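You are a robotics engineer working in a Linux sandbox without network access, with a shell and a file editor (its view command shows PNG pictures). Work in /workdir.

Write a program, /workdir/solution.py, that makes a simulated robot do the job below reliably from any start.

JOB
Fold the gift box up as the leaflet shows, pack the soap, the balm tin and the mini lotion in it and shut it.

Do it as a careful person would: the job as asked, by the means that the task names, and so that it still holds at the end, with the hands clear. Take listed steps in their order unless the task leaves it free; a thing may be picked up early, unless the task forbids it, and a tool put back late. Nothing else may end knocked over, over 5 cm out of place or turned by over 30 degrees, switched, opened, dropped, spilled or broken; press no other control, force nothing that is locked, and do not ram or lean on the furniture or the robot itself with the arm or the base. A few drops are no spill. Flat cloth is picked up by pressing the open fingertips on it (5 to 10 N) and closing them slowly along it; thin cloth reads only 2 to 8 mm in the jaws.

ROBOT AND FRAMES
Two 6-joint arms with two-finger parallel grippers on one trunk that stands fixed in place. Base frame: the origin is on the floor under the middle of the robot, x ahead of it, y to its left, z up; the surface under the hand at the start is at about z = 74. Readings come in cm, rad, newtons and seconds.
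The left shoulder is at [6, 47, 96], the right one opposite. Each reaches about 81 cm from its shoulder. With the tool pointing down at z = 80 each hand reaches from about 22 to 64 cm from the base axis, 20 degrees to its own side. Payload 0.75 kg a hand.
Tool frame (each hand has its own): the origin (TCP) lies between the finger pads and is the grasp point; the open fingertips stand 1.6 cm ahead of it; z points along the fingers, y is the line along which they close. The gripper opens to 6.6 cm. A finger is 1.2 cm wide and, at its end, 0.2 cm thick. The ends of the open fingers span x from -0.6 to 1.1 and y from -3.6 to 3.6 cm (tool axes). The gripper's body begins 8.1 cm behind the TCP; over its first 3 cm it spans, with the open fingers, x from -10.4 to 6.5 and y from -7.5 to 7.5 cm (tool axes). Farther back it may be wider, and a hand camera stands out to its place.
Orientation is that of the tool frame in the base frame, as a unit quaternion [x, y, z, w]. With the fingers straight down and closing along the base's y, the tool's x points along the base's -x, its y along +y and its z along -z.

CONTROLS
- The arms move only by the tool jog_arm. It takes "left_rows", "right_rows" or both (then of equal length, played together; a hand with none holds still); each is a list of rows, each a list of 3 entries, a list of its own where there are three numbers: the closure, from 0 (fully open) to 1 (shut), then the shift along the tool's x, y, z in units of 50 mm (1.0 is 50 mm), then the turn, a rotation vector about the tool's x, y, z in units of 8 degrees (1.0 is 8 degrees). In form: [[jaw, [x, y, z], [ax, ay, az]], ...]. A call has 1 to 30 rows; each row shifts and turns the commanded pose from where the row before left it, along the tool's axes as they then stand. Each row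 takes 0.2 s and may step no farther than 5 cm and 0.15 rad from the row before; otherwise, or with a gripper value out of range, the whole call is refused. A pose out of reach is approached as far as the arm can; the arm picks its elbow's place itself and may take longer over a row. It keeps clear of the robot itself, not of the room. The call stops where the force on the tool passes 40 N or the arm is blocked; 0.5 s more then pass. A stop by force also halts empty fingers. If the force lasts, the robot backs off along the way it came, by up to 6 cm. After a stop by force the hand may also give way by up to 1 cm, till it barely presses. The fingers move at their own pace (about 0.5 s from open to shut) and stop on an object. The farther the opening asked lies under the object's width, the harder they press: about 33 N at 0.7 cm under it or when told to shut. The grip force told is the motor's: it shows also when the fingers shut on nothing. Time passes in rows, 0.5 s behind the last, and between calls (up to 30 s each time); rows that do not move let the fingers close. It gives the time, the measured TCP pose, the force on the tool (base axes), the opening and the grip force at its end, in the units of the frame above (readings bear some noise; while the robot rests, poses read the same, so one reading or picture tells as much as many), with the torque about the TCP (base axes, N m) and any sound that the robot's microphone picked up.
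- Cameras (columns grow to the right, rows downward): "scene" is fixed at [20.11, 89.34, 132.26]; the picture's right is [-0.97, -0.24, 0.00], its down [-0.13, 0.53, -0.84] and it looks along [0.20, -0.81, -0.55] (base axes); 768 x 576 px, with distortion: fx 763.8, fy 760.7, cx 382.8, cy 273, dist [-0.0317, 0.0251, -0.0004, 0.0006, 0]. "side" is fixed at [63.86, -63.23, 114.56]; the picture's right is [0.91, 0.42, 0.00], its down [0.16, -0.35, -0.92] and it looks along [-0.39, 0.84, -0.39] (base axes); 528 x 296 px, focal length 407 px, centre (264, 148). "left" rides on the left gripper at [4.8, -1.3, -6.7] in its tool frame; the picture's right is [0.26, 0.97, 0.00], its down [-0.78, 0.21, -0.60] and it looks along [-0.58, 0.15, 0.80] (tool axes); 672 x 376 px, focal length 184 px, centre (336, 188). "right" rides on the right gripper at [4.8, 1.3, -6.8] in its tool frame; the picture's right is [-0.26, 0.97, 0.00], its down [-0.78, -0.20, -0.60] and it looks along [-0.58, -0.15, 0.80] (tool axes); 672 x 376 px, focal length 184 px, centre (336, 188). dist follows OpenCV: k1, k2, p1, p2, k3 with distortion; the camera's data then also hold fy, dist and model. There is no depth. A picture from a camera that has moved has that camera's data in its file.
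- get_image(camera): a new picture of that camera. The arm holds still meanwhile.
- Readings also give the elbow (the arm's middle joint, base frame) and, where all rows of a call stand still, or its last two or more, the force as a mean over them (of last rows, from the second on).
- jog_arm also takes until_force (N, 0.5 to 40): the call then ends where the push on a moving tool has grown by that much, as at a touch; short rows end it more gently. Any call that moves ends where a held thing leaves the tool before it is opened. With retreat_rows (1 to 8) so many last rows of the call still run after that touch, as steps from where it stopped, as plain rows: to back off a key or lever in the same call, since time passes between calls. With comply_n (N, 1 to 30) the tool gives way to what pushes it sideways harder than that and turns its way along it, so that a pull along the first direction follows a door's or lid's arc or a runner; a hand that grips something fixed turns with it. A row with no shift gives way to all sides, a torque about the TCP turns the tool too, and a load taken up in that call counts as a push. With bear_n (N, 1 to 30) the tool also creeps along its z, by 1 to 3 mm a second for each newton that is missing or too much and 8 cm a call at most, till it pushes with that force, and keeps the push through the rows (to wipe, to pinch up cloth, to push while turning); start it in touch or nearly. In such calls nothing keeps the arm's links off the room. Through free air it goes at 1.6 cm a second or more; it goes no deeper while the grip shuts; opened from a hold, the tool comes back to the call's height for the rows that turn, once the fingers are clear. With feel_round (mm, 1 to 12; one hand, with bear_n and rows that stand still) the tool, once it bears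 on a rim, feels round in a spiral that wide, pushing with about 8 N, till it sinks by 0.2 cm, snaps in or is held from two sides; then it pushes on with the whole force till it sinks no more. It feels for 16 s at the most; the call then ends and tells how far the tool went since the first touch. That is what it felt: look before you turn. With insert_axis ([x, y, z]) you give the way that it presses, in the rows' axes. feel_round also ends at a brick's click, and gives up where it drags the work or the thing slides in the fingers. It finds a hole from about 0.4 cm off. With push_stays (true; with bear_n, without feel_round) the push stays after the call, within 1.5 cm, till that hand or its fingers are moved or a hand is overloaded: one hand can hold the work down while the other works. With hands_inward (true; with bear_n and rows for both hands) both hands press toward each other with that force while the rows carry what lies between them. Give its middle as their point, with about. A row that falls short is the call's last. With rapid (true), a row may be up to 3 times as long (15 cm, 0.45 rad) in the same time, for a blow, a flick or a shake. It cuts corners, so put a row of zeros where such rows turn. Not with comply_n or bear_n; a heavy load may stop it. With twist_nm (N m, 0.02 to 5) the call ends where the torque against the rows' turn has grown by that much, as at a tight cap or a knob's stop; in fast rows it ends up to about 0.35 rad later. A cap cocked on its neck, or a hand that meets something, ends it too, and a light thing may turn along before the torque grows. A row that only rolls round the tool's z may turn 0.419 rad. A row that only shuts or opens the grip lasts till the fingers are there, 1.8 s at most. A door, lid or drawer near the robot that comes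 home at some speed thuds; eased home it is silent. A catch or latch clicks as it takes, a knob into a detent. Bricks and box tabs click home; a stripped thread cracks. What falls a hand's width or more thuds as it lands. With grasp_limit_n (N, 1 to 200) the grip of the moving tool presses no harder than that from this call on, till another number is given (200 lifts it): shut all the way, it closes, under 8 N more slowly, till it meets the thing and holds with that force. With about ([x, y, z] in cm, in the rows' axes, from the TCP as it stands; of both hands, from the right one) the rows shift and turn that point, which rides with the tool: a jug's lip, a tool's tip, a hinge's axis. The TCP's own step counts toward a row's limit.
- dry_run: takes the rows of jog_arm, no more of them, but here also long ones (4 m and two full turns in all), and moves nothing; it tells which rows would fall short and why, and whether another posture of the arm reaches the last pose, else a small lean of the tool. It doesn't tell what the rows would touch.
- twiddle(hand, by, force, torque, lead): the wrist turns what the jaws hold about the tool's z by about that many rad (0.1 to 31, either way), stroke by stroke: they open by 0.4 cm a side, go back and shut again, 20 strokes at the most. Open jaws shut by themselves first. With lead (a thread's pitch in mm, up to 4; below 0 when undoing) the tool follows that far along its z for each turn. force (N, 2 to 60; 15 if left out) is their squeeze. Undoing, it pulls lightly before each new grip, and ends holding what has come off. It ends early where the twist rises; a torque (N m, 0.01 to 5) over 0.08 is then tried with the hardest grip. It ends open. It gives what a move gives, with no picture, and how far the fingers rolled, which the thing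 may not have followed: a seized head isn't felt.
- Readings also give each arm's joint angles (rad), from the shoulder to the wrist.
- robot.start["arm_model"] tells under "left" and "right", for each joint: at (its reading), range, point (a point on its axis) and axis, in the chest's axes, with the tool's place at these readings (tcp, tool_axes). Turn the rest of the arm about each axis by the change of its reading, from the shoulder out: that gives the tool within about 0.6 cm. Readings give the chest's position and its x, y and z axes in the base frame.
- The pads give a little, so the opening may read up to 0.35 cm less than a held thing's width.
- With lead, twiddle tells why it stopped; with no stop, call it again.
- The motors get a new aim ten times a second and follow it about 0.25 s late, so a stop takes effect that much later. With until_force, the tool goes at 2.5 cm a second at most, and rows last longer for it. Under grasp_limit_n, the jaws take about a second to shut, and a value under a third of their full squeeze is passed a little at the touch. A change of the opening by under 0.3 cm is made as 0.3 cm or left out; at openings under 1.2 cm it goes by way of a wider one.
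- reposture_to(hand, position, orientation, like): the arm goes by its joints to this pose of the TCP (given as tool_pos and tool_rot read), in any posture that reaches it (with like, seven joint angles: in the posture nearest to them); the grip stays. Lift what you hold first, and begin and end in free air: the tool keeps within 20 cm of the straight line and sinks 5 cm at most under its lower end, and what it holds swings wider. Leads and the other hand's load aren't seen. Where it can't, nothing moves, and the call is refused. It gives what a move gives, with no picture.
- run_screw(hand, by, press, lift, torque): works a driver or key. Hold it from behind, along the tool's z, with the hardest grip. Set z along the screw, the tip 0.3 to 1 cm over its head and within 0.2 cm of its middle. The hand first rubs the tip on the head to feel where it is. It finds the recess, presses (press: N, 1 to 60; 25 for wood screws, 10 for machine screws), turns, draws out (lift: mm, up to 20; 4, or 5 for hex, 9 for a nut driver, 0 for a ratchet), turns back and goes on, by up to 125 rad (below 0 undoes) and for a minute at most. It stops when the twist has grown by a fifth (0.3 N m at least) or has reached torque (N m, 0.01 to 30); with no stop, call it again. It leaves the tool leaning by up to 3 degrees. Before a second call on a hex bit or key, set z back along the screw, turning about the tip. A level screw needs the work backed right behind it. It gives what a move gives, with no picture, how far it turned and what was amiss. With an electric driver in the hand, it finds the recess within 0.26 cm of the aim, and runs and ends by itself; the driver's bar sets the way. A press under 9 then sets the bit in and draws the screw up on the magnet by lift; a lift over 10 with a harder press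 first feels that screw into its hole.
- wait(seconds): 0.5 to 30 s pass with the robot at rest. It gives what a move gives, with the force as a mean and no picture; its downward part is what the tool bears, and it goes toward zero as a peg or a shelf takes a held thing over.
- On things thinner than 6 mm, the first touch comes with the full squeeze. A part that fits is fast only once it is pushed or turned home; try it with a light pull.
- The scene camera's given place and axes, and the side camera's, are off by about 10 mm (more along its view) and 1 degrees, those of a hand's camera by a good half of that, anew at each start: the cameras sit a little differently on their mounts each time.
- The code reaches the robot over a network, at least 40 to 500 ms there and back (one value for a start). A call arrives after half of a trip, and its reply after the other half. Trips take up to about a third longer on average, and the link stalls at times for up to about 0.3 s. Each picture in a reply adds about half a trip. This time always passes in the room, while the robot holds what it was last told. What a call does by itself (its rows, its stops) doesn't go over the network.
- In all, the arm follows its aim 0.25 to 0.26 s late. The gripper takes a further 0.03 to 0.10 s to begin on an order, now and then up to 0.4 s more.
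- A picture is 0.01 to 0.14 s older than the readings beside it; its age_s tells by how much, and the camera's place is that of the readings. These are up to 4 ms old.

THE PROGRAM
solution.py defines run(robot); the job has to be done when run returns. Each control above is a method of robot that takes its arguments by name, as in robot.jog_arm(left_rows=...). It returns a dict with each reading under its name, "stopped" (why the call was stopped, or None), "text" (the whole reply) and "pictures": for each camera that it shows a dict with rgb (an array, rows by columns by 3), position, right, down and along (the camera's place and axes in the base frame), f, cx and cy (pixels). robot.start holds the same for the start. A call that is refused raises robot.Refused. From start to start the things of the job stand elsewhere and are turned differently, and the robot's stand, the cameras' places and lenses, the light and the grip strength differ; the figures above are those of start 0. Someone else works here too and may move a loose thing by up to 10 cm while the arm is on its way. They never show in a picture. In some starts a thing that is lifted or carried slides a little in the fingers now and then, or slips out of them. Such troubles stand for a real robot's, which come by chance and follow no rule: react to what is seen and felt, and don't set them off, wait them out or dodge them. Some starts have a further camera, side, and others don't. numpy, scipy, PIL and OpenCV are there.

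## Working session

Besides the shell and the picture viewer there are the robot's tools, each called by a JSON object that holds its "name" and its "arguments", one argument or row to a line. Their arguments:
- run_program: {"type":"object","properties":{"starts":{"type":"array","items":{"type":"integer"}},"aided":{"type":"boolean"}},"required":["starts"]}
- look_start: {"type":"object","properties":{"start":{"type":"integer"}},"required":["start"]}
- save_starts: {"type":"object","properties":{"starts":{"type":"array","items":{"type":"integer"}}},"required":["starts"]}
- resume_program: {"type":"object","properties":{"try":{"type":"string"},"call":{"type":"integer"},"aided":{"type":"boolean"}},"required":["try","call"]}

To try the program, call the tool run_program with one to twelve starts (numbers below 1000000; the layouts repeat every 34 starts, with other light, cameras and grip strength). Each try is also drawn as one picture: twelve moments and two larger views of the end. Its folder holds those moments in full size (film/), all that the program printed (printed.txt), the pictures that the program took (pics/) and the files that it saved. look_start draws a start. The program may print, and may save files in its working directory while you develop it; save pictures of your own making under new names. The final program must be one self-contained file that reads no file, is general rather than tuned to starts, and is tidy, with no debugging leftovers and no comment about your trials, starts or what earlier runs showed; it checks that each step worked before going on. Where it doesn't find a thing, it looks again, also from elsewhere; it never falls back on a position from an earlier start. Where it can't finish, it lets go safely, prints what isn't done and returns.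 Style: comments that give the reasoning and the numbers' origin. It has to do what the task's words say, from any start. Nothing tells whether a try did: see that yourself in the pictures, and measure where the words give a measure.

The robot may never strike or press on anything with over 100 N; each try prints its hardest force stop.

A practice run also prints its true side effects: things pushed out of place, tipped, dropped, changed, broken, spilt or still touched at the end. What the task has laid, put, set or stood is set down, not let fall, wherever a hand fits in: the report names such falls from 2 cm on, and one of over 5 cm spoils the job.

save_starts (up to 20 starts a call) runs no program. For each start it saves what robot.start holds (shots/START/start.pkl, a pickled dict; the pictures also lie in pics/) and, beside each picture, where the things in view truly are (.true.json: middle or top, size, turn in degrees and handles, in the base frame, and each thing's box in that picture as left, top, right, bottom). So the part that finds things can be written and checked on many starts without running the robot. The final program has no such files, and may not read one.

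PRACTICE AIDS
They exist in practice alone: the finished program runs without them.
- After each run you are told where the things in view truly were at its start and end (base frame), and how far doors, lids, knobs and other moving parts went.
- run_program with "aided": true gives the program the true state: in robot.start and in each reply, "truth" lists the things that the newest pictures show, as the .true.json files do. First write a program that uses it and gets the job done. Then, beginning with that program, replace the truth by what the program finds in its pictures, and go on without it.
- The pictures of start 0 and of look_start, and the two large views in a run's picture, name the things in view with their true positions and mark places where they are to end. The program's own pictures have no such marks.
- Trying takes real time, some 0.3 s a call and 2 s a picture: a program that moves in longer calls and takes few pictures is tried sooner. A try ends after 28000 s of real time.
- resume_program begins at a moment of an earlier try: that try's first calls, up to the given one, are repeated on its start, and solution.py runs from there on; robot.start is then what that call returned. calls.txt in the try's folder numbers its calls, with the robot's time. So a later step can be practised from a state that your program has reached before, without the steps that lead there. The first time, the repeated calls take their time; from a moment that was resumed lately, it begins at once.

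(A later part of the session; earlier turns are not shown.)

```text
truly, at the start (base frame, cm): gift box middle [46.4, 6.4, 74.1], turned 0.0 degrees; soap middle [46.7, -19.5, 75.9], turned -89.0 degrees; gift box inside top [46.4, 6.6, 74.3], turned 0.0 degrees; balm tin middle [37.8, -19.7, 75.8], turned -105.0 degrees; mini lotion middle [29.2, -17.9, 75.9], turned -10.0 degrees; gift box left side middle [35.3, 6.3, 74.1], turned to 0.0 degrees (shut 90.0, open 0.0); gift box left back ear middle [35.3, 15.6, 74.1], turned to 0.0 degrees (shut 90.0, open 0.0); gift box left front ear middle [35.4, -3.2, 74.1], turned to -0.0 degrees (shut 90.0, open 0.0); gift box back wall middle [46.3, 15.7, 74.1], turned to -0.0 degrees (shut 90.0, open 0.0); gift box left lid wing middle [36.3, 24.7, 74.1], turned to 0.0 degrees (shut 90.0, open 0.0); gift box front wall middle [46.5, -2.9, 74.1], turned to -0.0 degrees (shut 90.0, open 0.0); gift box wall top middle [46.5, -5.7, 74.1], turned to -0.0 degrees (shut 90.0, open 0.0); gift box lid middle [46.3, 24.5, 74.1], turned to 0.0 degrees (shut 90.0, open 0.0); parts board middle [37.9, -18.7, 74.4], turned -95.0 degrees; gift box inner wall middle [46.5, -8.4, 74.1], turned to 0.0 degrees (shut 90.0, open 0.0); gift box right side middle [57.5, 6.5, 74.1], turned to 0.0 degrees (shut 90.0, open 0.0)
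truly, at the end (base frame, cm): gift box middle [39.5, 17.7, 74.1], turned 14.0 degrees; soap middle [36.8, 15.1, 75.4], turned 12.0 degrees; gift box inside top [39.4, 17.9, 74.3], turned 14.0 degrees; balm tin middle [44.1, 17.7, 75.3], turned -13.0 degrees; mini lotion middle [38.9, 21.4, 75.4], turned 103.0 degrees; parts board middle [37.9, -18.7, 74.4], turned -95.0 degrees; gift box back wall middle [37.8, 24.5, 76.6], turned to 87.3 degrees (shut 90.0, open 0.0); gift box left back ear middle [32.1, 22.6, 76.6], turned to 89.4 degrees (shut 90.0, open 0.0); gift box right back ear middle [43.7, 25.6, 76.6], turned to 89.4 degrees (shut 90.0, open 0.0); gift box lid middle [39.3, 18.4, 79.0], turned to 92.6 degrees (shut 90.0, open 0.0); gift box left lid wing middle [31.4, 16.1, 77.2], turned to 87.7 degrees (shut 90.0, open 0.0); gift box right lid wing middle [47.4, 20.1, 77.2], turned to 87.8 degrees (shut 90.0, open 0.0); gift box left side middle [31.1, 15.5, 76.6], turned to 89.2 degrees (shut 90.0, open 0.0); gift box right side middle [47.9, 19.8, 76.6], turned to 89.2 degrees (shut 90.0, open 0.0); gift box wall top middle [41.1, 11.3, 79.0], turned to 87.2 degrees (shut 90.0, open 0.0); gift box lid flap middle [40.9, 12.1, 77.0], turned to 87.0 degrees (shut 90.0, open 0.0)
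truly, parts that move: gift box left side turns from 90 (shut) to 0 (open) degrees: 0 at the start, 0 to 144.2 on the way, 89.2 at the end; gift box left back ear turns from 90 (shut) to 0 (open) degrees: 0 at the start, -22.6 to 149.7 on the way, 89.4 at the end; gift box left front ear turns from 90 (shut) to 0 (open) degrees: -0 at the start, -22.6 to 150.3 on the way, 89.6 at the end; gift box back wall turns from 90 (shut) to 0 (open) degrees: -0 at the start, -1.4 to 90.5 on the way, 87.3 at the end; gift box left lid wing turns from 90 (shut) to 0 (open) degrees: 0 at the start, -1 to 146.1 on the way, 87.7 at the end; gift box front wall turns from 90 (shut) to 0 (open) degrees: -0 at the start, -1.1 to 90.6 on the way, 89.4 at the end; gift box wall top turns from 90 (shut) to 0 (open) degrees: -0 at the start, -0.2 to 97.4 on the way, 87.2 at the end; gift box lid turns from 90 (shut) to 0 (open) degrees: 0 at the start, -0.8 to 92.6 on the way, 92.6 at the end
finished

start 289: the program ran to its end; ended at 906 s after 422 calls; force stops 0; side effects: none; picture: runs/121_start289/film.png
truly, at the start (base frame, cm): gift box middle [50.4, 20.1, 74.1], turned -1.0 degrees; soap middle [41.8, -24.6, 75.9], turned 165.0 degrees; gift box inside top [50.4, 20.3, 74.3], turned -1.0 degrees; balm tin middle [44.1, -16.0, 75.8], turned 149.0 degrees; mini lotion middle [48.2, -8.2, 75.9], turned -116.0 degrees; parts board middle [45.0, -16.4, 74.4], turned 159.0 degrees; gift box left side middle [39.3, 20.4, 74.1], turned to 0.0 degrees (shut 90.0, open 0.0); gift box left front ear middle [39.1, 10.9, 74.1], turned to -0.0 degrees (shut 90.0, open 0.0); gift box left back ear middle [39.6, 29.6, 74.1], turned to 0.0 degrees (shut 90.0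, open 0.0); gift box front wall middle [50.1, 10.8, 74.1], turned to -0.0 degrees (shut 90.0, open 0.0); gift box wall top middle [50.1, 8.0, 74.1], turned to -0.0 degrees (shut 90.0, open 0.0); gift box back wall middle [50.6, 29.4, 74.1], turned to -0.0 degrees (shut 90.0, open 0.0); gift box inner wall middle [50.0, 5.3, 74.1], turned to 0.0 degrees (shut 90.0, open 0.0); gift box left lid wing middle [40.8, 38.8, 74.1], turned to 0.0 degrees (shut 90.0, open 0.0); gift box right side middle [61.4, 19.8, 74.1], turned to 0.0 degrees (shut 90.0, open 0.0); gift box lid middle [50.8, 38.2, 74.1], turned to -0.0 degrees (shut 90.0, open 0.0)
truly, at the end (base frame, cm): gift box middle [40.1, 17.2, 74.1], turned 14.0 degrees; soap middle [37.3, 14.9, 75.4], turned -172.0 degrees; gift box inside top [40.1, 17.4, 74.3], turned 14.0 degrees; balm tin middle [44.8, 17.3, 75.3], turned -107.0 degrees; mini lotion middle [39.8, 21.0, 75.4], turned -77.0 degrees; parts board middle [45.0, -16.4, 74.4], turned 159.0 degrees; gift box back wall middle [38.4, 24.0, 76.6], turned to 87.4 degrees (shut 90.0, open 0.0); gift box left back ear middle [32.7, 22.2, 76.6], turned to 89.4 degrees (shut 90.0, open 0.0); gift box right back ear middle [44.3, 25.0, 76.6], turned to 89.4 degrees (shut 90.0, open 0.0); gift box lid middle [39.9, 17.9, 78.9], turned to 92.8 degrees (shut 90.0, open 0.0); gift box left lid wing middle [32.0, 15.6, 77.1], turned to 87.7 degrees (shut 90.0, open 0.0); gift box right lid wing middle [48.0, 19.6, 77.1], turned to 87.7 degrees (shut 90.0, open 0.0); gift box left side middle [31.7, 15.1, 76.6], turned to 89.2 degrees (shut 90.0, open 0.0); gift box right side middle [48.5, 19.3, 76.6], turned to 89.2 degrees (shut 90.0, open 0.0); gift box wall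 top middle [41.7, 10.8, 79.0], turned to 88.1 degrees (shut 90.0, open 0.0); gift box lid flap middle [41.5, 11.6, 76.9], turned to 86.8 degrees (shut 90.0, open 0.0)
truly, parts that move: gift box left side turns from 90 (shut) to 0 (open) degrees: 0 at the start, 0 to 143.5 on the way, 89.2 at the end; gift box left front ear turns from 90 (shut) to 0 (open) degrees: -0 at the start, -20.7 to 150 on the way, 89.6 at the end; gift box left back ear turns from 90 (shut) to 0 (open) degrees: 0 at the start, -20.7 to 150.3 on the way, 89.4 at the end; gift box front wall turns from 90 (shut) to 0 (open) degrees: -0 at the start, -1.3 to 90.6 on the way, 89.4 at the end; gift box wall top turns from 90 (shut) to 0 (open) degrees: -0 at the start, -0.2 to 97.1 on the way, 88.1 at the end; gift box back wall turns from 90 (shut) to 0 (open) degrees: -0 at the start, -1.3 to 90.5 on the way, 87.4 at the end; gift box inner wall turns from 90 (shut) to 0 (open) degrees: 0 at the start, 0 to 108.2 on the way, 91.1 at the end; gift box left lid wing turns from 90 (shut) to 0 (open) degrees: 0 at the start, 0 to 146.1 on the way, 87.7 at the end
finished

start 290: the program ran to its end; ended at 959 s after 412 calls; force stops 0; side effects: none; picture: runs/121_start290/film.png
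truly, at the start (base frame, cm): gift box middle [42.4, 11.9, 74.1], turned -19.0 degrees; soap middle [46.7, -13.9, 75.9], turned -5.0 degrees; gift box inside top [42.4, 12.1, 74.3], turned -19.0 degrees; balm tin middle [46.0, -22.8, 75.8], turned -21.0 degrees; mini lotion middle [43.3, -31.2, 75.9], turned 74.0 degrees; gift box left side middle [31.9, 15.6, 74.1], turned to 0.0 degrees (shut 90.0, open 0.0); gift box left front ear middle [28.8, 6.7, 74.1], turned to -0.0 degrees (shut 90.0, open 0.0); gift box front wall middle [39.3, 3.1, 74.1], turned to -0.0 degrees (shut 90.0, open 0.0); parts board middle [45.0, -22.6, 74.4], turned -11.0 degrees; gift box wall top middle [38.3, 0.6, 74.1], turned to -0.0 degrees (shut 90.0, open 0.0); gift box inner wall middle [37.4, -2.0, 74.1], turned to 0.0 degrees (shut 90.0, open 0.0); gift box left back ear middle [35.0, 24.4, 74.1], turned to 0.0 degrees (shut 90.0, open 0.0); gift box back wall middle [45.5, 20.7, 74.1], turned to -0.0 degrees (shut 90.0, open 0.0); gift box right side middle [52.8, 8.2, 74.1], turned to 0.0 degrees (shut 90.0, open 0.0); gift box right front ear middle [49.6, -0.7, 74.1], turned to -0.0 degrees (shut 90.0, open 0.0); gift box right back ear middle [55.9, 17.0, 74.1], turned to 0.0 degrees (shut 90.0, open 0.0)
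truly, at the end (base frame, cm): gift box middle [39.2, 17.3, 74.1], turned 14.0 degrees; soap middle [36.2, 14.7, 75.4], turned 14.0 degrees; gift box inside top [39.2, 17.5, 74.3], turned 14.0 degrees; balm tin middle [44.0, 17.1, 75.3], turned 83.0 degrees; mini lotion middle [38.8, 21.0, 75.4], turned 103.0 degrees; parts board middle [45.0, -22.6, 74.4], turned -11.0 degrees; gift box back wall middle [37.5, 24.1, 76.6], turned to 87.7 degrees (shut 90.0, open 0.0); gift box left back ear middle [31.8, 22.2, 76.6], turned to 89.8 degrees (shut 90.0, open 0.0); gift box right back ear middle [43.4, 25.1, 76.6], turned to 89.7 degrees (shut 90.0, open 0.0); gift box lid middle [39.1, 18.0, 78.8], turned to 93.3 degrees (shut 90.0, open 0.0); gift box left lid wing middle [31.1, 15.7, 77.0], turned to 87.7 degrees (shut 90.0, open 0.0); gift box right lid wing middle [47.2, 19.7, 77.0], turned to 87.7 degrees (shut 90.0, open 0.0); gift box left side middle [30.8, 15.2, 76.6], turned to 89.3 degrees (shut 90.0, open 0.0); gift box right side middle [47.7, 19.4, 76.6], turned to 89.3 degrees (shut 90.0, open 0.0); gift box wall top middle [40.9, 10.9, 79.0], turned to 88.3 degrees (shut 90.0, open 0.0); gift box lid flap middle [40.7, 11.7, 76.8], turned to 86.5 degrees (shut 90.0, open 0.0)
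truly, parts that move: gift box left side turns from 90 (shut) to 0 (open) degrees: 0 at the start, 0 to 143.9 on the way, 89.3 at the end; gift box left front ear turns from 90 (shut) to 0 (open) degrees: -0 at the start, -21.9 to 149.7 on the way, 89.6 at the end; gift box front wall turns from 90 (shut) to 0 (open) degrees: -0 at the start, -2.4 to 90.6 on the way, 89.4 at the end; gift box wall top turns from 90 (shut) to 0 (open) degrees: -0 at the start, -0.3 to 97.6 on the way, 88.3 at the end; gift box inner wall turns from 90 (shut) to 0 (open) degrees: 0 at the start, 0 to 109.2 on the way, 90.9 at the end; gift box left back ear turns from 90 (shut) to 0 (open) degrees: 0 at the start, -21.9 to 149.6 on the way, 89.8 at the end; gift box back wall turns from 90 (shut) to 0 (open) degrees: -0 at the start, -1.3 to 90.5 on the way, 87.7 at the end; gift box right side turns from 90 (shut) to 0 (open) degrees: 0 at the start, 0 to 143.3 on the way, 89.3 at the end
finished

start 291: the program ran to its end; ended at 957 s after 418 calls; force stops 0; side effects: none; picture: runs/121_start291/film.png
truly, at the start (base frame, cm): gift box middle [42.4, 11.0, 74.1], turned 23.0 degrees; soap middle [63.6, -17.8, 75.9], turned -59.0 degrees; gift box inside top [42.3, 11.2, 74.3], turned 23.0 degrees; balm tin middle [56.1, -22.4, 75.8], turned -75.0 degrees; mini lotion middle [47.7, -25.2, 75.9], turned 20.0 degrees; gift box left front ear middle [35.9, -2.0, 74.1], turned to -0.0 degrees (shut 90.0, open 0.0); parts board middle [55.7, -21.5, 74.4], turned -65.0 degrees; gift box inner wall middle [48.1, -2.6, 74.1], turned to -0.0 degrees (shut 90.0, open 0.0); gift box wall top middle [47.1, -0.1, 74.1], turned to -0.0 degrees (shut 90.0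, open 0.0); gift box front wall middle [46.0, 2.4, 74.1], turned to -0.0 degrees (shut 90.0, open 0.0); gift box left back ear middle [28.6, 15.4, 74.1], turned to 0.0 degrees (shut 90.0, open 0.0); gift box left side middle [32.2, 6.8, 74.1], turned to 0.0 degrees (shut 90.0, open 0.0); gift box left lid wing middle [26.1, 24.2, 74.1], turned to 0.0 degrees (shut 90.0, open 0.0); gift box back wall middle [38.8, 19.7, 74.1], turned to -0.0 degrees (shut 90.0, open 0.0); gift box lid middle [35.4, 27.8, 74.1], turned to -0.0 degrees (shut 90.0, open 0.0); gift box right front ear middle [56.3, 6.5, 74.1], turned to -0.0 degrees (shut 90.0, open 0.0)
truly, at the end (base frame, cm): gift box middle [38.7, 18.0, 74.1], turned 16.0 degrees; soap middle [36.0, 15.5, 75.4], turned 14.0 degrees; gift box inside top [38.7, 18.1, 74.3], turned 16.0 degrees; balm tin middle [43.5, 17.9, 75.3], turned 34.0 degrees; mini lotion middle [38.1, 21.9, 75.4], turned 106.0 degrees; gift box back wall middle [36.8, 24.7, 76.6], turned to 87.3 degrees (shut 90.0, open 0.0); gift box left back ear middle [31.2, 22.7, 76.6], turned to 89.4 degrees (shut 90.0, open 0.0); gift box right back ear middle [42.7, 26.0, 76.6], turned to 89.4 degrees (shut 90.0, open 0.0); gift box lid middle [38.5, 18.7, 79.0], turned to 92.6 degrees (shut 90.0, open 0.0); gift box left lid wing middle [30.6, 16.2, 77.2], turned to 87.7 degrees (shut 90.0, open 0.0); gift box right lid wing middle [46.6, 20.6, 77.2], turned to 87.7 degrees (shut 90.0, open 0.0); gift box left side middle [30.4, 15.6, 76.6], turned to 89.2 degrees (shut 90.0, open 0.0); gift box right side middle [47.1, 20.3, 76.6], turned to 89.2 degrees (shut 90.0, open 0.0); parts board middle [55.7, -21.5, 74.4], turned -65.0 degrees; gift box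 wall top middle [40.5, 11.6, 79.0], turned to 86.5 degrees (shut 90.0, open 0.0); gift box lid flap middle [40.3, 12.4, 77.0], turned to 87.0 degrees (shut 90.0, open 0.0)
truly, parts that move: gift box left front ear turns from 90 (shut) to 0 (open) degrees: -0 at the start, -17.1 to 149.7 on the way, 89.6 at the end; gift box inner wall turns from 90 (shut) to 0 (open) degrees: -0 at the start, -0 to 108.7 on the way, 92.6 at the end; gift box wall top turns from 90 (shut) to 0 (open) degrees: -0 at the start, -0.3 to 97.6 on the way, 86.5 at the end; gift box front wall turns from 90 (shut) to 0 (open) degrees: -0 at the start, -4.6 to 90.6 on the way, 89.4 at the end; gift box left back ear turns from 90 (shut) to 0 (open) degrees: 0 at the start, -17.1 to 149.1 on the way, 89.4 at the end; gift box left side turns from 90 (shut) to 0 (open) degrees: 0 at the start, 0 to 142.1 on the way, 89.2 at the end; gift box left lid wing turns from 90 (shut) to 0 (open) degrees: 0 at the start, -0.1 to 145.9 on the way, 87.7 at the end; gift box back wall turns from 90 (shut) to 0 (open) degrees: -0 at the start, -1.2 to 90.5 on the way, 87.3 at the end
finished

start 292: the program ran to its end; ended at 886 s after 393 calls; force stops 0; side effects: none; picture: runs/121_start292/film.png
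truly, at the start (base frame, cm): gift box middle [32.6, 5.7, 74.1], turned -36.0 degrees; soap middle [32.6, -22.8, 75.9], turned 123.0 degrees; gift box inside top [32.7, 5.8, 74.3], turned -36.0 degrees; balm tin middle [40.0, -18.0, 75.8], turned 107.0 degrees; mini lotion middle [48.3, -14.9, 75.9], turned -158.0 degrees; parts board middle [40.5, -18.8, 74.4], turned 117.0 degrees; gift box front wall middle [27.1, -1.8, 74.1], turned to -0.0 degrees (shut 90.0, open 0.0); gift box wall top middle [25.4, -4.0, 74.1], turned to -0.0 degrees (shut 90.0, open 0.0); gift box left side middle [23.7, 12.3, 74.1], turned to 0.0 degrees (shut 90.0, open 0.0); gift box left front ear middle [18.1, 4.6, 74.1], turned to -0.0 degrees (shut 90.0, open 0.0); gift box inner wall middle [23.8, -6.2, 74.1], turned to 0.0 degrees (shut 90.0, open 0.0); gift box back wall middle [38.1, 13.2, 74.1], turned to -0.0 degrees (shut 90.0, open 0.0); gift box right side middle [41.5, -0.9, 74.1], turned to 0.0 degrees (shut 90.0, open 0.0); gift box right front ear middle [35.9, -8.5, 74.1], turned to -0.0 degrees (shut 90.0, open 0.0); gift box left back ear middle [29.2, 19.7, 74.1], turned to 0.0 degrees (shut 90.0, open 0.0); gift box right back ear middle [47.0, 6.6, 74.1], turned to 0.0 degrees (shut 90.0, open 0.0)
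truly, at the end (base frame, cm): gift box middle [39.2, 17.9, 74.1], turned 15.0 degrees; soap middle [36.9, 15.6, 75.4], turned -169.0 degrees; gift box inside top [39.2, 18.1, 74.3], turned 15.0 degrees; balm tin middle [43.7, 17.8, 75.3], turned -158.0 degrees; mini lotion middle [39.2, 21.9, 75.4], turned -76.0 degrees; parts board middle [40.5, -18.8, 74.4], turned 117.0 degrees; gift box back wall middle [37.4, 24.7, 76.6], turned to 87.3 degrees (shut 90.0, open 0.0); gift box left back ear middle [31.8, 22.7, 76.6], turned to 89.4 degrees (shut 90.0, open 0.0); gift box right back ear middle [43.3, 25.8, 76.6], turned to 89.4 degrees (shut 90.0, open 0.0); gift box lid middle [39.1, 18.6, 78.9], turned to 92.9 degrees (shut 90.0, open 0.0); gift box left lid wing middle [31.1, 16.2, 77.1], turned to 87.7 degrees (shut 90.0, open 0.0); gift box right lid wing middle [47.1, 20.5, 77.1], turned to 87.7 degrees (shut 90.0, open 0.0); gift box left side middle [30.9, 15.6, 76.6], turned to 89.3 degrees (shut 90.0, open 0.0); gift box right side middle [47.6, 20.1, 76.6], turned to 89.3 degrees (shut 90.0, open 0.0); gift box wall top middle [41.0, 11.5, 79.0], turned to 88.5 degrees (shut 90.0, open 0.0); gift box lid flap middle [40.7, 12.3, 76.9], turned to 86.7 degrees (shut 90.0, open 0.0)
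truly, parts that move: gift box front wall turns from 90 (shut) to 0 (open) degrees: -0 at the start, -3.9 to 90.6 on the way, 89.4 at the end; gift box wall top turns from 90 (shut) to 0 (open) degrees: -0 at the start, -0.2 to 97.3 on the way, 88.5 at the end; gift box left side turns from 90 (shut) to 0 (open) degrees: 0 at the start, 0 to 140.6 on the way, 89.3 at the end; gift box left front ear turns from 90 (shut) to 0 (open) degrees: -0 at the start, -12.6 to 149.8 on the way, 89.6 at the end; gift box inner wall turns from 90 (shut) to 0 (open) degrees: 0 at the start, 0 to 109.8 on the way, 90.7 at the end; gift box back wall turns from 90 (shut) to 0 (open) degrees: -0 at the start, -1.3 to 90.5 on the way, 87.3 at the end; gift box right side turns from 90 (shut) to 0 (open) degrees: 0 at the start, 0 to 142.8 on the way, 89.3 at the end; gift box right front ear turns from 90 (shut) to 0 (open) degrees: -0 at the start, -18.8 to 150.8 on the way, 89.6 at the end
finished

start 293: the program ran to its end; ended at 841 s after 420 calls; force stops 0; side effects: none; picture: runs/121_start293/film.png
truly, at the start (base frame, cm): gift box middle [43.9, 22.5, 74.1], turned 27.0 degrees; soap middle [33.0, -17.7, 75.9], turned 137.0 degrees; gift box inside top [43.9, 22.6, 74.3], turned 27.0 degrees; balm tin middle [39.0, -11.1, 75.8], turned 121.0 degrees; mini lotion middle [46.3, -6.1, 75.9], turned -144.0 degrees; parts board middle [39.6, -11.9, 74.4], turned 131.0 degrees; gift box left side middle [34.1, 17.4, 74.1], turned to 0.0 degrees (shut 90.0, open 0.0); gift box left front ear middle [38.5, 9.0, 74.1], turned to -0.0 degrees (shut 90.0, open 0.0); gift box left back ear middle [29.9, 25.6, 74.1], turned to 0.0 degrees (shut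 90.0, open 0.0); gift box front wall middle [48.2, 14.2, 74.1], turned to -0.0 degrees (shut 90.0, open 0.0); gift box wall top middle [49.5, 11.8, 74.1], turned to -0.0 degrees (shut 90.0, open 0.0); gift box back wall middle [39.7, 30.8, 74.1], turned to -0.0 degrees (shut 90.0, open 0.0); gift box inner wall middle [50.7, 9.4, 74.1], turned to 0.0 degrees (shut 90.0, open 0.0); gift box left lid wing middle [26.6, 34.3, 74.1], turned to 0.0 degrees (shut 90.0, open 0.0); gift box lid middle [35.6, 38.6, 74.1], turned to 0.0 degrees (shut 90.0, open 0.0); gift box right side middle [53.8, 27.6, 74.1], turned to 0.0 degrees (shut 90.0, open 0.0)
truly, at the end (base frame, cm): gift box middle [38.6, 17.4, 74.1], turned 14.0 degrees; soap middle [36.0, 14.9, 75.4], turned -169.0 degrees; gift box inside top [38.6, 17.6, 74.3], turned 14.0 degrees; balm tin middle [43.6, 17.3, 75.3], turned -153.0 degrees; mini lotion middle [38.4, 21.0, 75.4], turned -78.0 degrees; parts board middle [39.6, -11.9, 74.4], turned 131.0 degrees; gift box back wall middle [37.0, 24.2, 76.6], turned to 88.4 degrees (shut 90.0, open 0.0); gift box left back ear middle [31.3, 22.3, 76.6], turned to 90.7 degrees (shut 90.0, open 0.0); gift box right back ear middle [42.9, 25.2, 76.6], turned to 90.7 degrees (shut 90.0, open 0.0); gift box lid middle [38.5, 18.0, 78.8], turned to 93.1 degrees (shut 90.0, open 0.0); gift box left lid wing middle [30.5, 15.8, 77.0], turned to 87.8 degrees (shut 90.0, open 0.0); gift box right lid wing middle [46.6, 19.8, 77.0], turned to 87.8 degrees (shut 90.0, open 0.0); gift box left side middle [30.2, 15.4, 76.6], turned to 89.4 degrees (shut 90.0, open 0.0); gift box right side middle [47.1, 19.5, 76.6], turned to 89.4 degrees (shut 90.0, open 0.0); gift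 box wall top middle [40.2, 11.0, 79.0], turned to 85.7 degrees (shut 90.0, open 0.0); gift box lid flap middle [40.0, 11.8, 76.6], turned to 86.8 degrees (shut 90.0, open 0.0)
truly, parts that move: gift box left side turns from 90 (shut) to 0 (open) degrees: 0 at the start, 0 to 143.4 on the way, 89.4 at the end; gift box left front ear turns from 90 (shut) to 0 (open) degrees: -0 at the start, -20.6 to 149.7 on the way, 89.6 at the end; gift box left back ear turns from 90 (shut) to 0 (open) degrees: 0 at the start, -20.6 to 149.5 on the way, 90.7 at the end; gift box front wall turns from 90 (shut) to 0 (open) degrees: -0 at the start, -0.4 to 90.5 on the way, 89.4 at the end; gift box wall top turns from 90 (shut) to 0 (open) degrees: -0 at the start, -0.4 to 97.5 on the way, 85.7 at the end; gift box back wall turns from 90 (shut) to 0 (open) degrees: -0 at the start, -1.3 to 90.5 on the way, 88.4 at the end; gift box inner wall turns from 90 (shut) to 0 (open) degrees: 0 at the start, -0.2 to 110.3 on the way, 93.5 at the end; gift box left lid wing turns from 90 (shut) to 0 (open) degrees: 0 at the start, -0.2 to 144 on the way, 87.8 at the end
finished
```

```bash
cd /workdir; dev/sum 121; for r in runs/121*; do echo -n "${r: -3} "; grep "set_down<carry l" $r/log.txt | awk -F'|' '{split($1,a," "); split(a[4],p,","); split($2,b," "); if (p[3]<3) printf "[%s e %s box %s] ", a[4], a[6], b[1]} END{print ""}'; done
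```

```text
## 121_start282 {'blank': 4, 'front wall': 2} {'l!/S': 1}
   #46 drag<act2 BUMP row 3 (right hand): the force on the tool passed its limit at 40 N; FINISHED t=980 bw=88 f=86 l=93 wt=88
## 121_start283 {'front wall': 2} {'l!/S': 3}
   FINISHED t=1003 bw=88 f=87 l=93 wt=88
## 121_start284 {'far side': 2, 'front wall': 2} {'l!/S': 4}
   FINISHED t=816 bw=87 f=87 l=93 wt=88
## 121_start285 {'far side': 2, 'front wall': 2} {'l!/S': 3}
   FINISHED t=900 bw=87 f=87 l=93 wt=87
## 121_start286 {'near side': 4, 'front wall': 2} {'l!/S': 7}
   FINISHED t=904 bw=87 f=87 l=92 wt=89
## 121_start287 {'near side': 2, 'front wall': 2} {'l!/S': 2}
   FINISHED t=963 bw=87 f=87 l=93 wt=88
## 121_start288 {'front wall': 2} {'l!/S': 4}
   cal LLLLLLLLLRRRRRRRRS; FINISHED t=850 bw=87 f=87 l=93 wt=87
## 121_start289 {'far side': 2, 'front wall': 2, 'near wing': 2} {'l!/S': 2}
   FINISHED t=906 bw=87 f=87 l=93 wt=88
## 121_start290 {'blank': 4, 'far side': 2, 'front wall': 2} {'l!/S': 2}
   FINISHED t=959 bw=88 f=86 l=93 wt=88
## 121_start291 {'front wall': 2} {'l!/S': 5}
   #333 over<lower BUMP row 6 (right hand): the held thing left the tool; FINISHED t=956 bw=87 f=87 l=93 wt=86
## 121_start292 {'front wall': 2} {'l!/S': 3}
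   FINISHED t=886 bw=87 f=87 l=93 wt=88
## 121_start293 {'blank': 4, 'front wall': 2, 'far wing': 2} {'l!/S': 4}
   #232 OFF gw-14; FINISHED t=841 bw=88 f=87 l=93 wt=86
282 [-3.2,-1.2,0.9 e 0.0,0.2,-0.0 box -0.1,-0.1,-0.0] [4.5,-1.4,0.9 e 0.1,0.1,-0.0 box -0.1,-0.3,0.0] [0.5,3.8,0.9 e -0.0,0.1,-0.1 box -0.1,-0.1,0.0] 
283 [-3.1,-1.2,1.2 e 0.2,0.1,0.2 box -0.1,0.1,-0.0] [4.3,-1.3,0.9 e -0.1,0.1,-0.0 box -0.1,0.1,-0.0] [0.3,4.0,0.8 e -0.2,0.2,-0.2 box -0.0,0.1,0.0] 
284 [-3.3,-1.3,1.0 e 0.0,0.1,-0.0 box -0.1,-0.2,-0.2] [4.2,-1.5,0.8 e -0.2,0.0,-0.2 box -0.1,-0.2,-0.1] [0.5,3.7,0.9 e -0.0,-0.0,-0.0 box -0.1,-0.2,-0.1] 
285 [-3.2,-1.4,0.9 e 0.0,0.0,-0.1 box -0.0,0.1,0.7] [4.3,-1.4,1.0 e -0.1,0.0,0.0 box -0.1,-0.0,0.5] [0.5,3.9,0.8 e 0.0,0.2,-0.1 box -0.1,0.0,0.6] 
286 [-3.2,-1.2,0.8 e 0.0,0.2,-0.2 box -0.2,0.2,0.3] [4.6,-1.5,1.6 e 0.3,-0.1,0.6 box -0.2,0.3,0.2] [0.5,3.8,1.0 e 0.1,0.1,-0.0 box -0.2,0.2,0.0] 
287 [-3.3,-1.2,0.8 e -0.1,0.2,-0.2 box -0.1,-0.0,0.2] [4.4,-1.4,1.0 e 0.1,0.1,0.1 box -0.1,-0.2,0.3] [0.5,3.8,0.9 e 0.0,0.2,-0.1 box -0.0,-0.2,0.3] [-7.9,-13.9,0.5 e -0.2,0.1,-0.2 box 0.0,-0.0,0.1] [-3.2,-1.2,0.8 e -0.0,0.2,-0.2 box 0.0,-0.0,0.3] 
288 [-3.3,-1.5,1.0 e -0.0,-0.0,-0.0 box -0.0,-0.1,-1.0] [4.4,-1.3,0.9 e 0.0,0.3,-0.0 box -0.0,-0.1,-0.9] [0.5,3.6,1.1 e 0.0,0.0,0.1 box -0.1,-0.2,-1.1] 
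289 [-3.1,-1.2,1.1 e 0.2,0.1,0.1 box -0.2,0.1,-0.3] [4.6,-0.9,0.8 e 0.1,0.4,-0.2 box -0.1,0.2,-0.2] [0.5,3.8,0.7 e -0.0,0.1,-0.3 box -0.2,0.1,-0.2] 
290 [-3.4,-1.3,1.0 e -0.1,0.1,-0.0 box -0.2,-0.0,-0.3] [4.2,-1.4,1.0 e -0.1,0.2,-0.0 box -0.2,-0.2,-0.4] [0.3,3.8,1.2 e -0.2,0.1,0.2 box -0.2,-0.1,-0.3] 
291 [-3.3,-1.2,0.8 e -0.0,0.0,-0.2 box -0.2,0.1,0.5] [4.4,-1.3,1.0 e -0.0,0.0,0.0 box -0.1,0.1,0.5] [0.4,4.1,0.8 e -0.0,0.3,-0.2 box -0.2,0.1,0.5] 
292 [-3.1,-1.1,1.1 e 0.2,0.3,0.2 box -0.2,0.1,-0.1] [4.3,-1.3,1.0 e -0.1,0.1,0.0 box -0.2,0.1,-0.2] [0.6,3.8,0.9 e -0.0,0.0,-0.1 box -0.0,0.1,0.1] 
293 [-3.3,-1.1,1.0 e -0.0,0.1,-0.0 box -0.2,0.1,-0.0] [4.4,-1.0,0.8 e 0.1,0.3,-0.2 box -0.2,0.1,0.8] [0.5,3.9,1.1 e 0.1,0.0,0.1 box -0.1,0.1,0.9] 
```

```bash
cd /workdir; ls; ls src; wc -l src/*; cat dev/mk; dev/pl runs/121_start287 | tail -60
```

```text
dev
pics
runs
shots
solution.py
src
start0
tests
1_base.py
2_vision.py
3_moving.py
4_folding.py
5_job.py
   232 src/1_base.py
   493 src/2_vision.py
   334 src/3_moving.py
   543 src/4_folding.py
   528 src/5_job.py
  2130 total
#!/usr/bin/env python3
"""mk [final] [runs/X/wN.pkl] [stop=step] [extra.py]: build solution.py"""
import sys,glob,base64,os
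os.chdir('/workdir'); s=''.join(open(f).read() for f in sorted(glob.glob('src/*.py')))
if 'final' not in sys.argv:
    s+=open('dev/debug.py').read()
    for a in sys.argv[1:]:
        if a.endswith('.pkl'): s=s.replace('RESUME = None','RESUME = %r'%base64.b64encode(open(a,'rb').read()).decode())
        if a.startswith('stop='): s=s.replace('STOP = None','STOP = %r'%a[5:])
        if a.endswith('.py'): s+=open(a).read()
open('solution.py','w').write(s); os.chdir('/tmp'); exec(compile(s,'solution.py','exec'),{})
#332 set_down<carry l 4.4,-1.4,1.0 e 0.1,0.1,0.1 F 1,0,11 w4.69 | -0.1,-0.2,0.3  
#333 set_down<carry l 4.4,-1.4,9.9 e 0.1,0.2,-0.1 F -0,1,-2 w5.59 | -0.1,-0.2,0.3  
#336 FIND tin left span 1.2 z 74.3 44.0,16.9,74.3 yaw -8 | 44.0,16.9,75.3 yaw 95.0 T0
-- #336 t=750 pack lotion
#339 FIND lotion right span 26 z 74.8 36.4,-32.5,74.8 yaw 182 | 36.1,-33.2,75.9 yaw 93.0 T0
#345 FIND tin right span 15 z 74.8 43.8,16.8,74.8 yaw -8 | 44.0,16.9,75.3 yaw 95.0 T0
#348 FIND lotion right span 1.2 z 74.8 36.6,-33.0,74.8 yaw 183 | 36.1,-33.2,75.9 yaw 93.0 T0
#351 grasp<carry r -14.6,-47.9,1.3 e -0.0,-0.1,-0.1 F -0,0,6 w3.59 | -0.1,-0.0,0.2  
#354 set_down<carry r -7.9,-14.1,0.4 e -0.0,-0.1,-0.3 F -2,-3,1 w3.59 | -0.1,-0.0,0.2  
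#355 set_down<carry r -8.1,-13.9,10.1 e -0.2,0.0,0.1 F -0,1,-1 w4.49 | -0.1,-0.0,0.2  
#356 FIND lotion right span 1.2 z 74.0 34.8,1.5,74.0 yaw 217 | 34.8,1.3,75.1 yaw 127.0 T0
#360 FIND lotion left span 1.2 z 74.0 none | 34.8,1.3,75.1 yaw 127.0 T0
#360 BODY lotion n1 sc 0.73 34.9,1.3,75.1 T0 | 34.8,1.3,75.1 T0
#362 CHECK Sl!Sl!Sl!
#365 grasp<carry l -8.0,-14.5,0.5 e 0.1,-0.2,-0.2 F 1,-2,-1 w3.60 | -0.1,-0.2,0.3  
#369 set_down<carry l 0.5,3.8,0.9 e 0.0,0.2,-0.1 F 0,-1,2 w3.60 | -0.0,-0.2,0.3  
#370 set_down<carry l 0.3,3.7,10.0 e -0.1,0.1,-0.0 F 0,1,-3 w4.50 | -0.0,-0.2,0.3  
#373 FIND lotion left span 1.2 z 74.3 38.9,20.9,74.3 yaw 13 | 39.0,20.9,75.4 yaw -77.0 T0
#374 pack<run l -0.2,2.0,13.8 e -0.2,-0.0,-0.2 F 1,0,-2 | 0.0,-0.0,0.2  
#375 FIND soap left span 1.2 z 74.3 35.7,14.6,74.3 yaw 12 | 35.7,14.6,75.4 yaw 11.0 T0
#375 FIND tin left span 1.2 z 74.3 43.9,17.0,74.3 yaw -8 | 44.0,16.8,75.3 yaw 95.0 T0
#375 FIND lotion left span 1.2 z 74.3 38.8,20.8,74.3 yaw 13 | 39.0,20.9,75.4 yaw -77.0 T0
-- #375 t=818 pack soap
#385 FIND tin left span 15 z 74.8 43.7,16.8,74.8 yaw -8 | 44.0,16.8,75.3 yaw 95.0 T0
#385 FIND lotion left span 15 z 74.8 38.6,20.8,74.8 yaw 14 | 39.0,20.9,75.4 yaw -77.0 T0
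#385 BODY soap n4 sc 0.72 35.8,14.4,75.3 T6 | 35.7,14.6,75.4 T0
#391 FIND tin right span 15 z 74.8 43.8,16.7,74.8 yaw -8 | 44.0,16.8,75.3 yaw 95.0 T0
#395 FIND soap left span 1.2 z 74.2 none | 35.7,14.6,75.4 yaw 11.0 T0
#395 BODY soap n1 sc 0.98 35.8,14.7,75.3 T0 | 35.7,14.6,75.4 T0
#400 grasp<carry l -3.5,-1.3,0.8 e 0.2,0.1,-0.1 F 1,1,5 w4.74 | 0.0,-0.0,0.1  
#403 set_down<carry l -7.9,-13.9,0.5 e -0.2,0.1,-0.2 F -2,5,2 w4.74 | 0.0,-0.0,0.1  
#404 set_down<carry l -7.4,-14.1,10.0 e 0.3,-0.1,0.0 F -1,0,-2 w5.64 | 0.0,-0.0,0.1  
#407 FIND soap left span 1.2 z 74.0 34.5,1.6,74.0 yaw 0 | 34.5,1.5,75.1 yaw 1.0 T0
#411 FIND soap left span 1.2 z 74.0 34.4,1.6,74.0 yaw 0 | 34.5,1.5,75.1 yaw 1.0 T0
#416 grasp<carry l -8.4,-13.8,0.6 e -0.0,-0.1,-0.1 F -0,3,1 w4.71 | 0.0,-0.0,0.3  
#419 set_down<carry l -3.2,-1.2,0.8 e -0.0,0.2,-0.2 F -0,0,3 w4.71 | 0.0,-0.0,0.3  
#420 set_down<carry l -3.2,-1.2,10.1 e -0.0,0.2,0.1 F -0,-0,-2 w5.61 | 0.0,-0.0,0.3  
#423 FIND soap left span 1.2 z 74.3 36.7,15.2,74.3 yaw 14 | 36.8,15.2,75.4 yaw 14.0 T0
#424 pack<run l -0.0,2.1,14.1 e -0.0,0.1,0.1 F 3,-4,-0 | 0.0,-0.0,0.1  
#425 FIND soap left span 1.2 z 74.3 36.8,15.3,74.3 yaw 14 | 36.8,15.2,75.4 yaw 14.0 T0
#425 FIND tin left span 1.2 z 74.3 43.9,16.9,74.3 yaw -8 | 44.0,16.8,75.3 yaw 95.0 T0
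#425 FIND lotion left span 1.2 z 74.3 38.8,20.9,74.3 yaw 12 | 38.9,21.1,75.4 yaw -79.0 T0
== #425 t=895 shut
#429 LOOK LSLSLS at 39.3,17.0,13.9 fw=90 wt=88 iw=92 bw=40 f=59 fs=89 ffe=90 fbe=87 gw=87 ns=89 nfe=90 nbe=87 nw=87  | 0.1,-0.0,0.1
-- #429 t=899 try: the lid is not shut
#432 lower_lid<act2 l 0.2,21.2,8.7 e 0.2,0.2,0.2 F 1,-0,2 | 0.1,-0.0,0.1  
#435 lower_lid<act2 r -0.3,-6.5,5.2 e -0.3,0.1,0.2 F -4,-3,22 w0.00 | 0.1,-0.0,0.1  
#436 lower_lid<act2 l -0.3,2.8,7.9 e -0.3,-0.1,-0.3 F -2,2,4 r -0.2,-6.4,5.1 e -0.2,0.2,0.2 F -2,-3,26 w0.00 | 0.1,0.1,0.1  
#437 lower_lid<act2 r 0.1,-10.0,6.7 e 0.1,0.0,-0.3 F 6,4,-1 w0.00 | 0.1,0.1,0.1  
#438 tuck_flap<act2 l -0.3,2.7,7.5 e -0.3,0.1,-0.2 F -1,1,4 r -0.3,-11.1,10.6 e -0.3,-0.1,-0.4 F 5,3,-2 w0.00 | 0.1,0.1,0.1  
#439 tuck_flap<act2 r 0.0,-7.1,11.3 e 0.0,0.0,0.2 F -5,-5,0 w0.00 | 0.1,0.1,0.1  
#440 tuck_flap<act2 l -0.3,2.5,7.4 e -0.3,-0.1,-0.3 F -2,4,2 r -0.2,-4.1,8.4 e -0.2,0.3,-0.1 F -5,-9,2 w0.00 | -0.0,0.3,0.1  
#441 tuck_flap<act2 l -0.1,1.9,5.9 e -0.1,-0.0,-0.0 F -2,3,5 r 0.2,-5.3,6.0 e 0.2,0.1,-0.3 F 6,2,-2 w0.00 | 0.1,0.3,0.1  
#442 tuck_flap<act2 l -0.1,1.8,5.7 e -0.1,-0.1,-0.2 F -3,-0,4 r 0.1,-3.8,8.3 e 0.1,-0.0,0.1 F -6,-5,1 w0.00 | 0.1,0.3,0.1  
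#443 tuck_flap<act2 r 0.2,-3.7,7.3 e 0.2,0.2,0.3 F 1,0,2 w0.00 | 0.1,0.3,0.1  
#444 press_lid<act2 l -0.1,2.9,7.5 e -0.1,-0.0,0.1 F 3,-2,-2 r 0.1,-4.1,5.3 e 0.1,0.2,0.2 F 1,2,2 w0.00 | 0.1,0.3,0.1  
#446 press_lid<act2 l -0.3,5.9,13.9 e -0.3,0.2,-0.1 F -0,-0,-2 r 0.0,-3.8,11.7 e 0.1,0.2,-0.3 F 3,2,-2 w0.00 | 0.1,0.3,0.1  
#450 LOOK LSLSLS at 39.4,17.3,14.1 bw=84 l=95 f=88  | -0.1,-0.0,-0.1
== #450 t=955 clear
FINISHED t=963 -0.1,-0.0,-0.1 bw=87 fbe=90 ffe=90? fs=89 gw=88 f=87 fw=89? iw=91? l=93 nbe=90 nfe=90? ns=89 nw=88 wt=88
```

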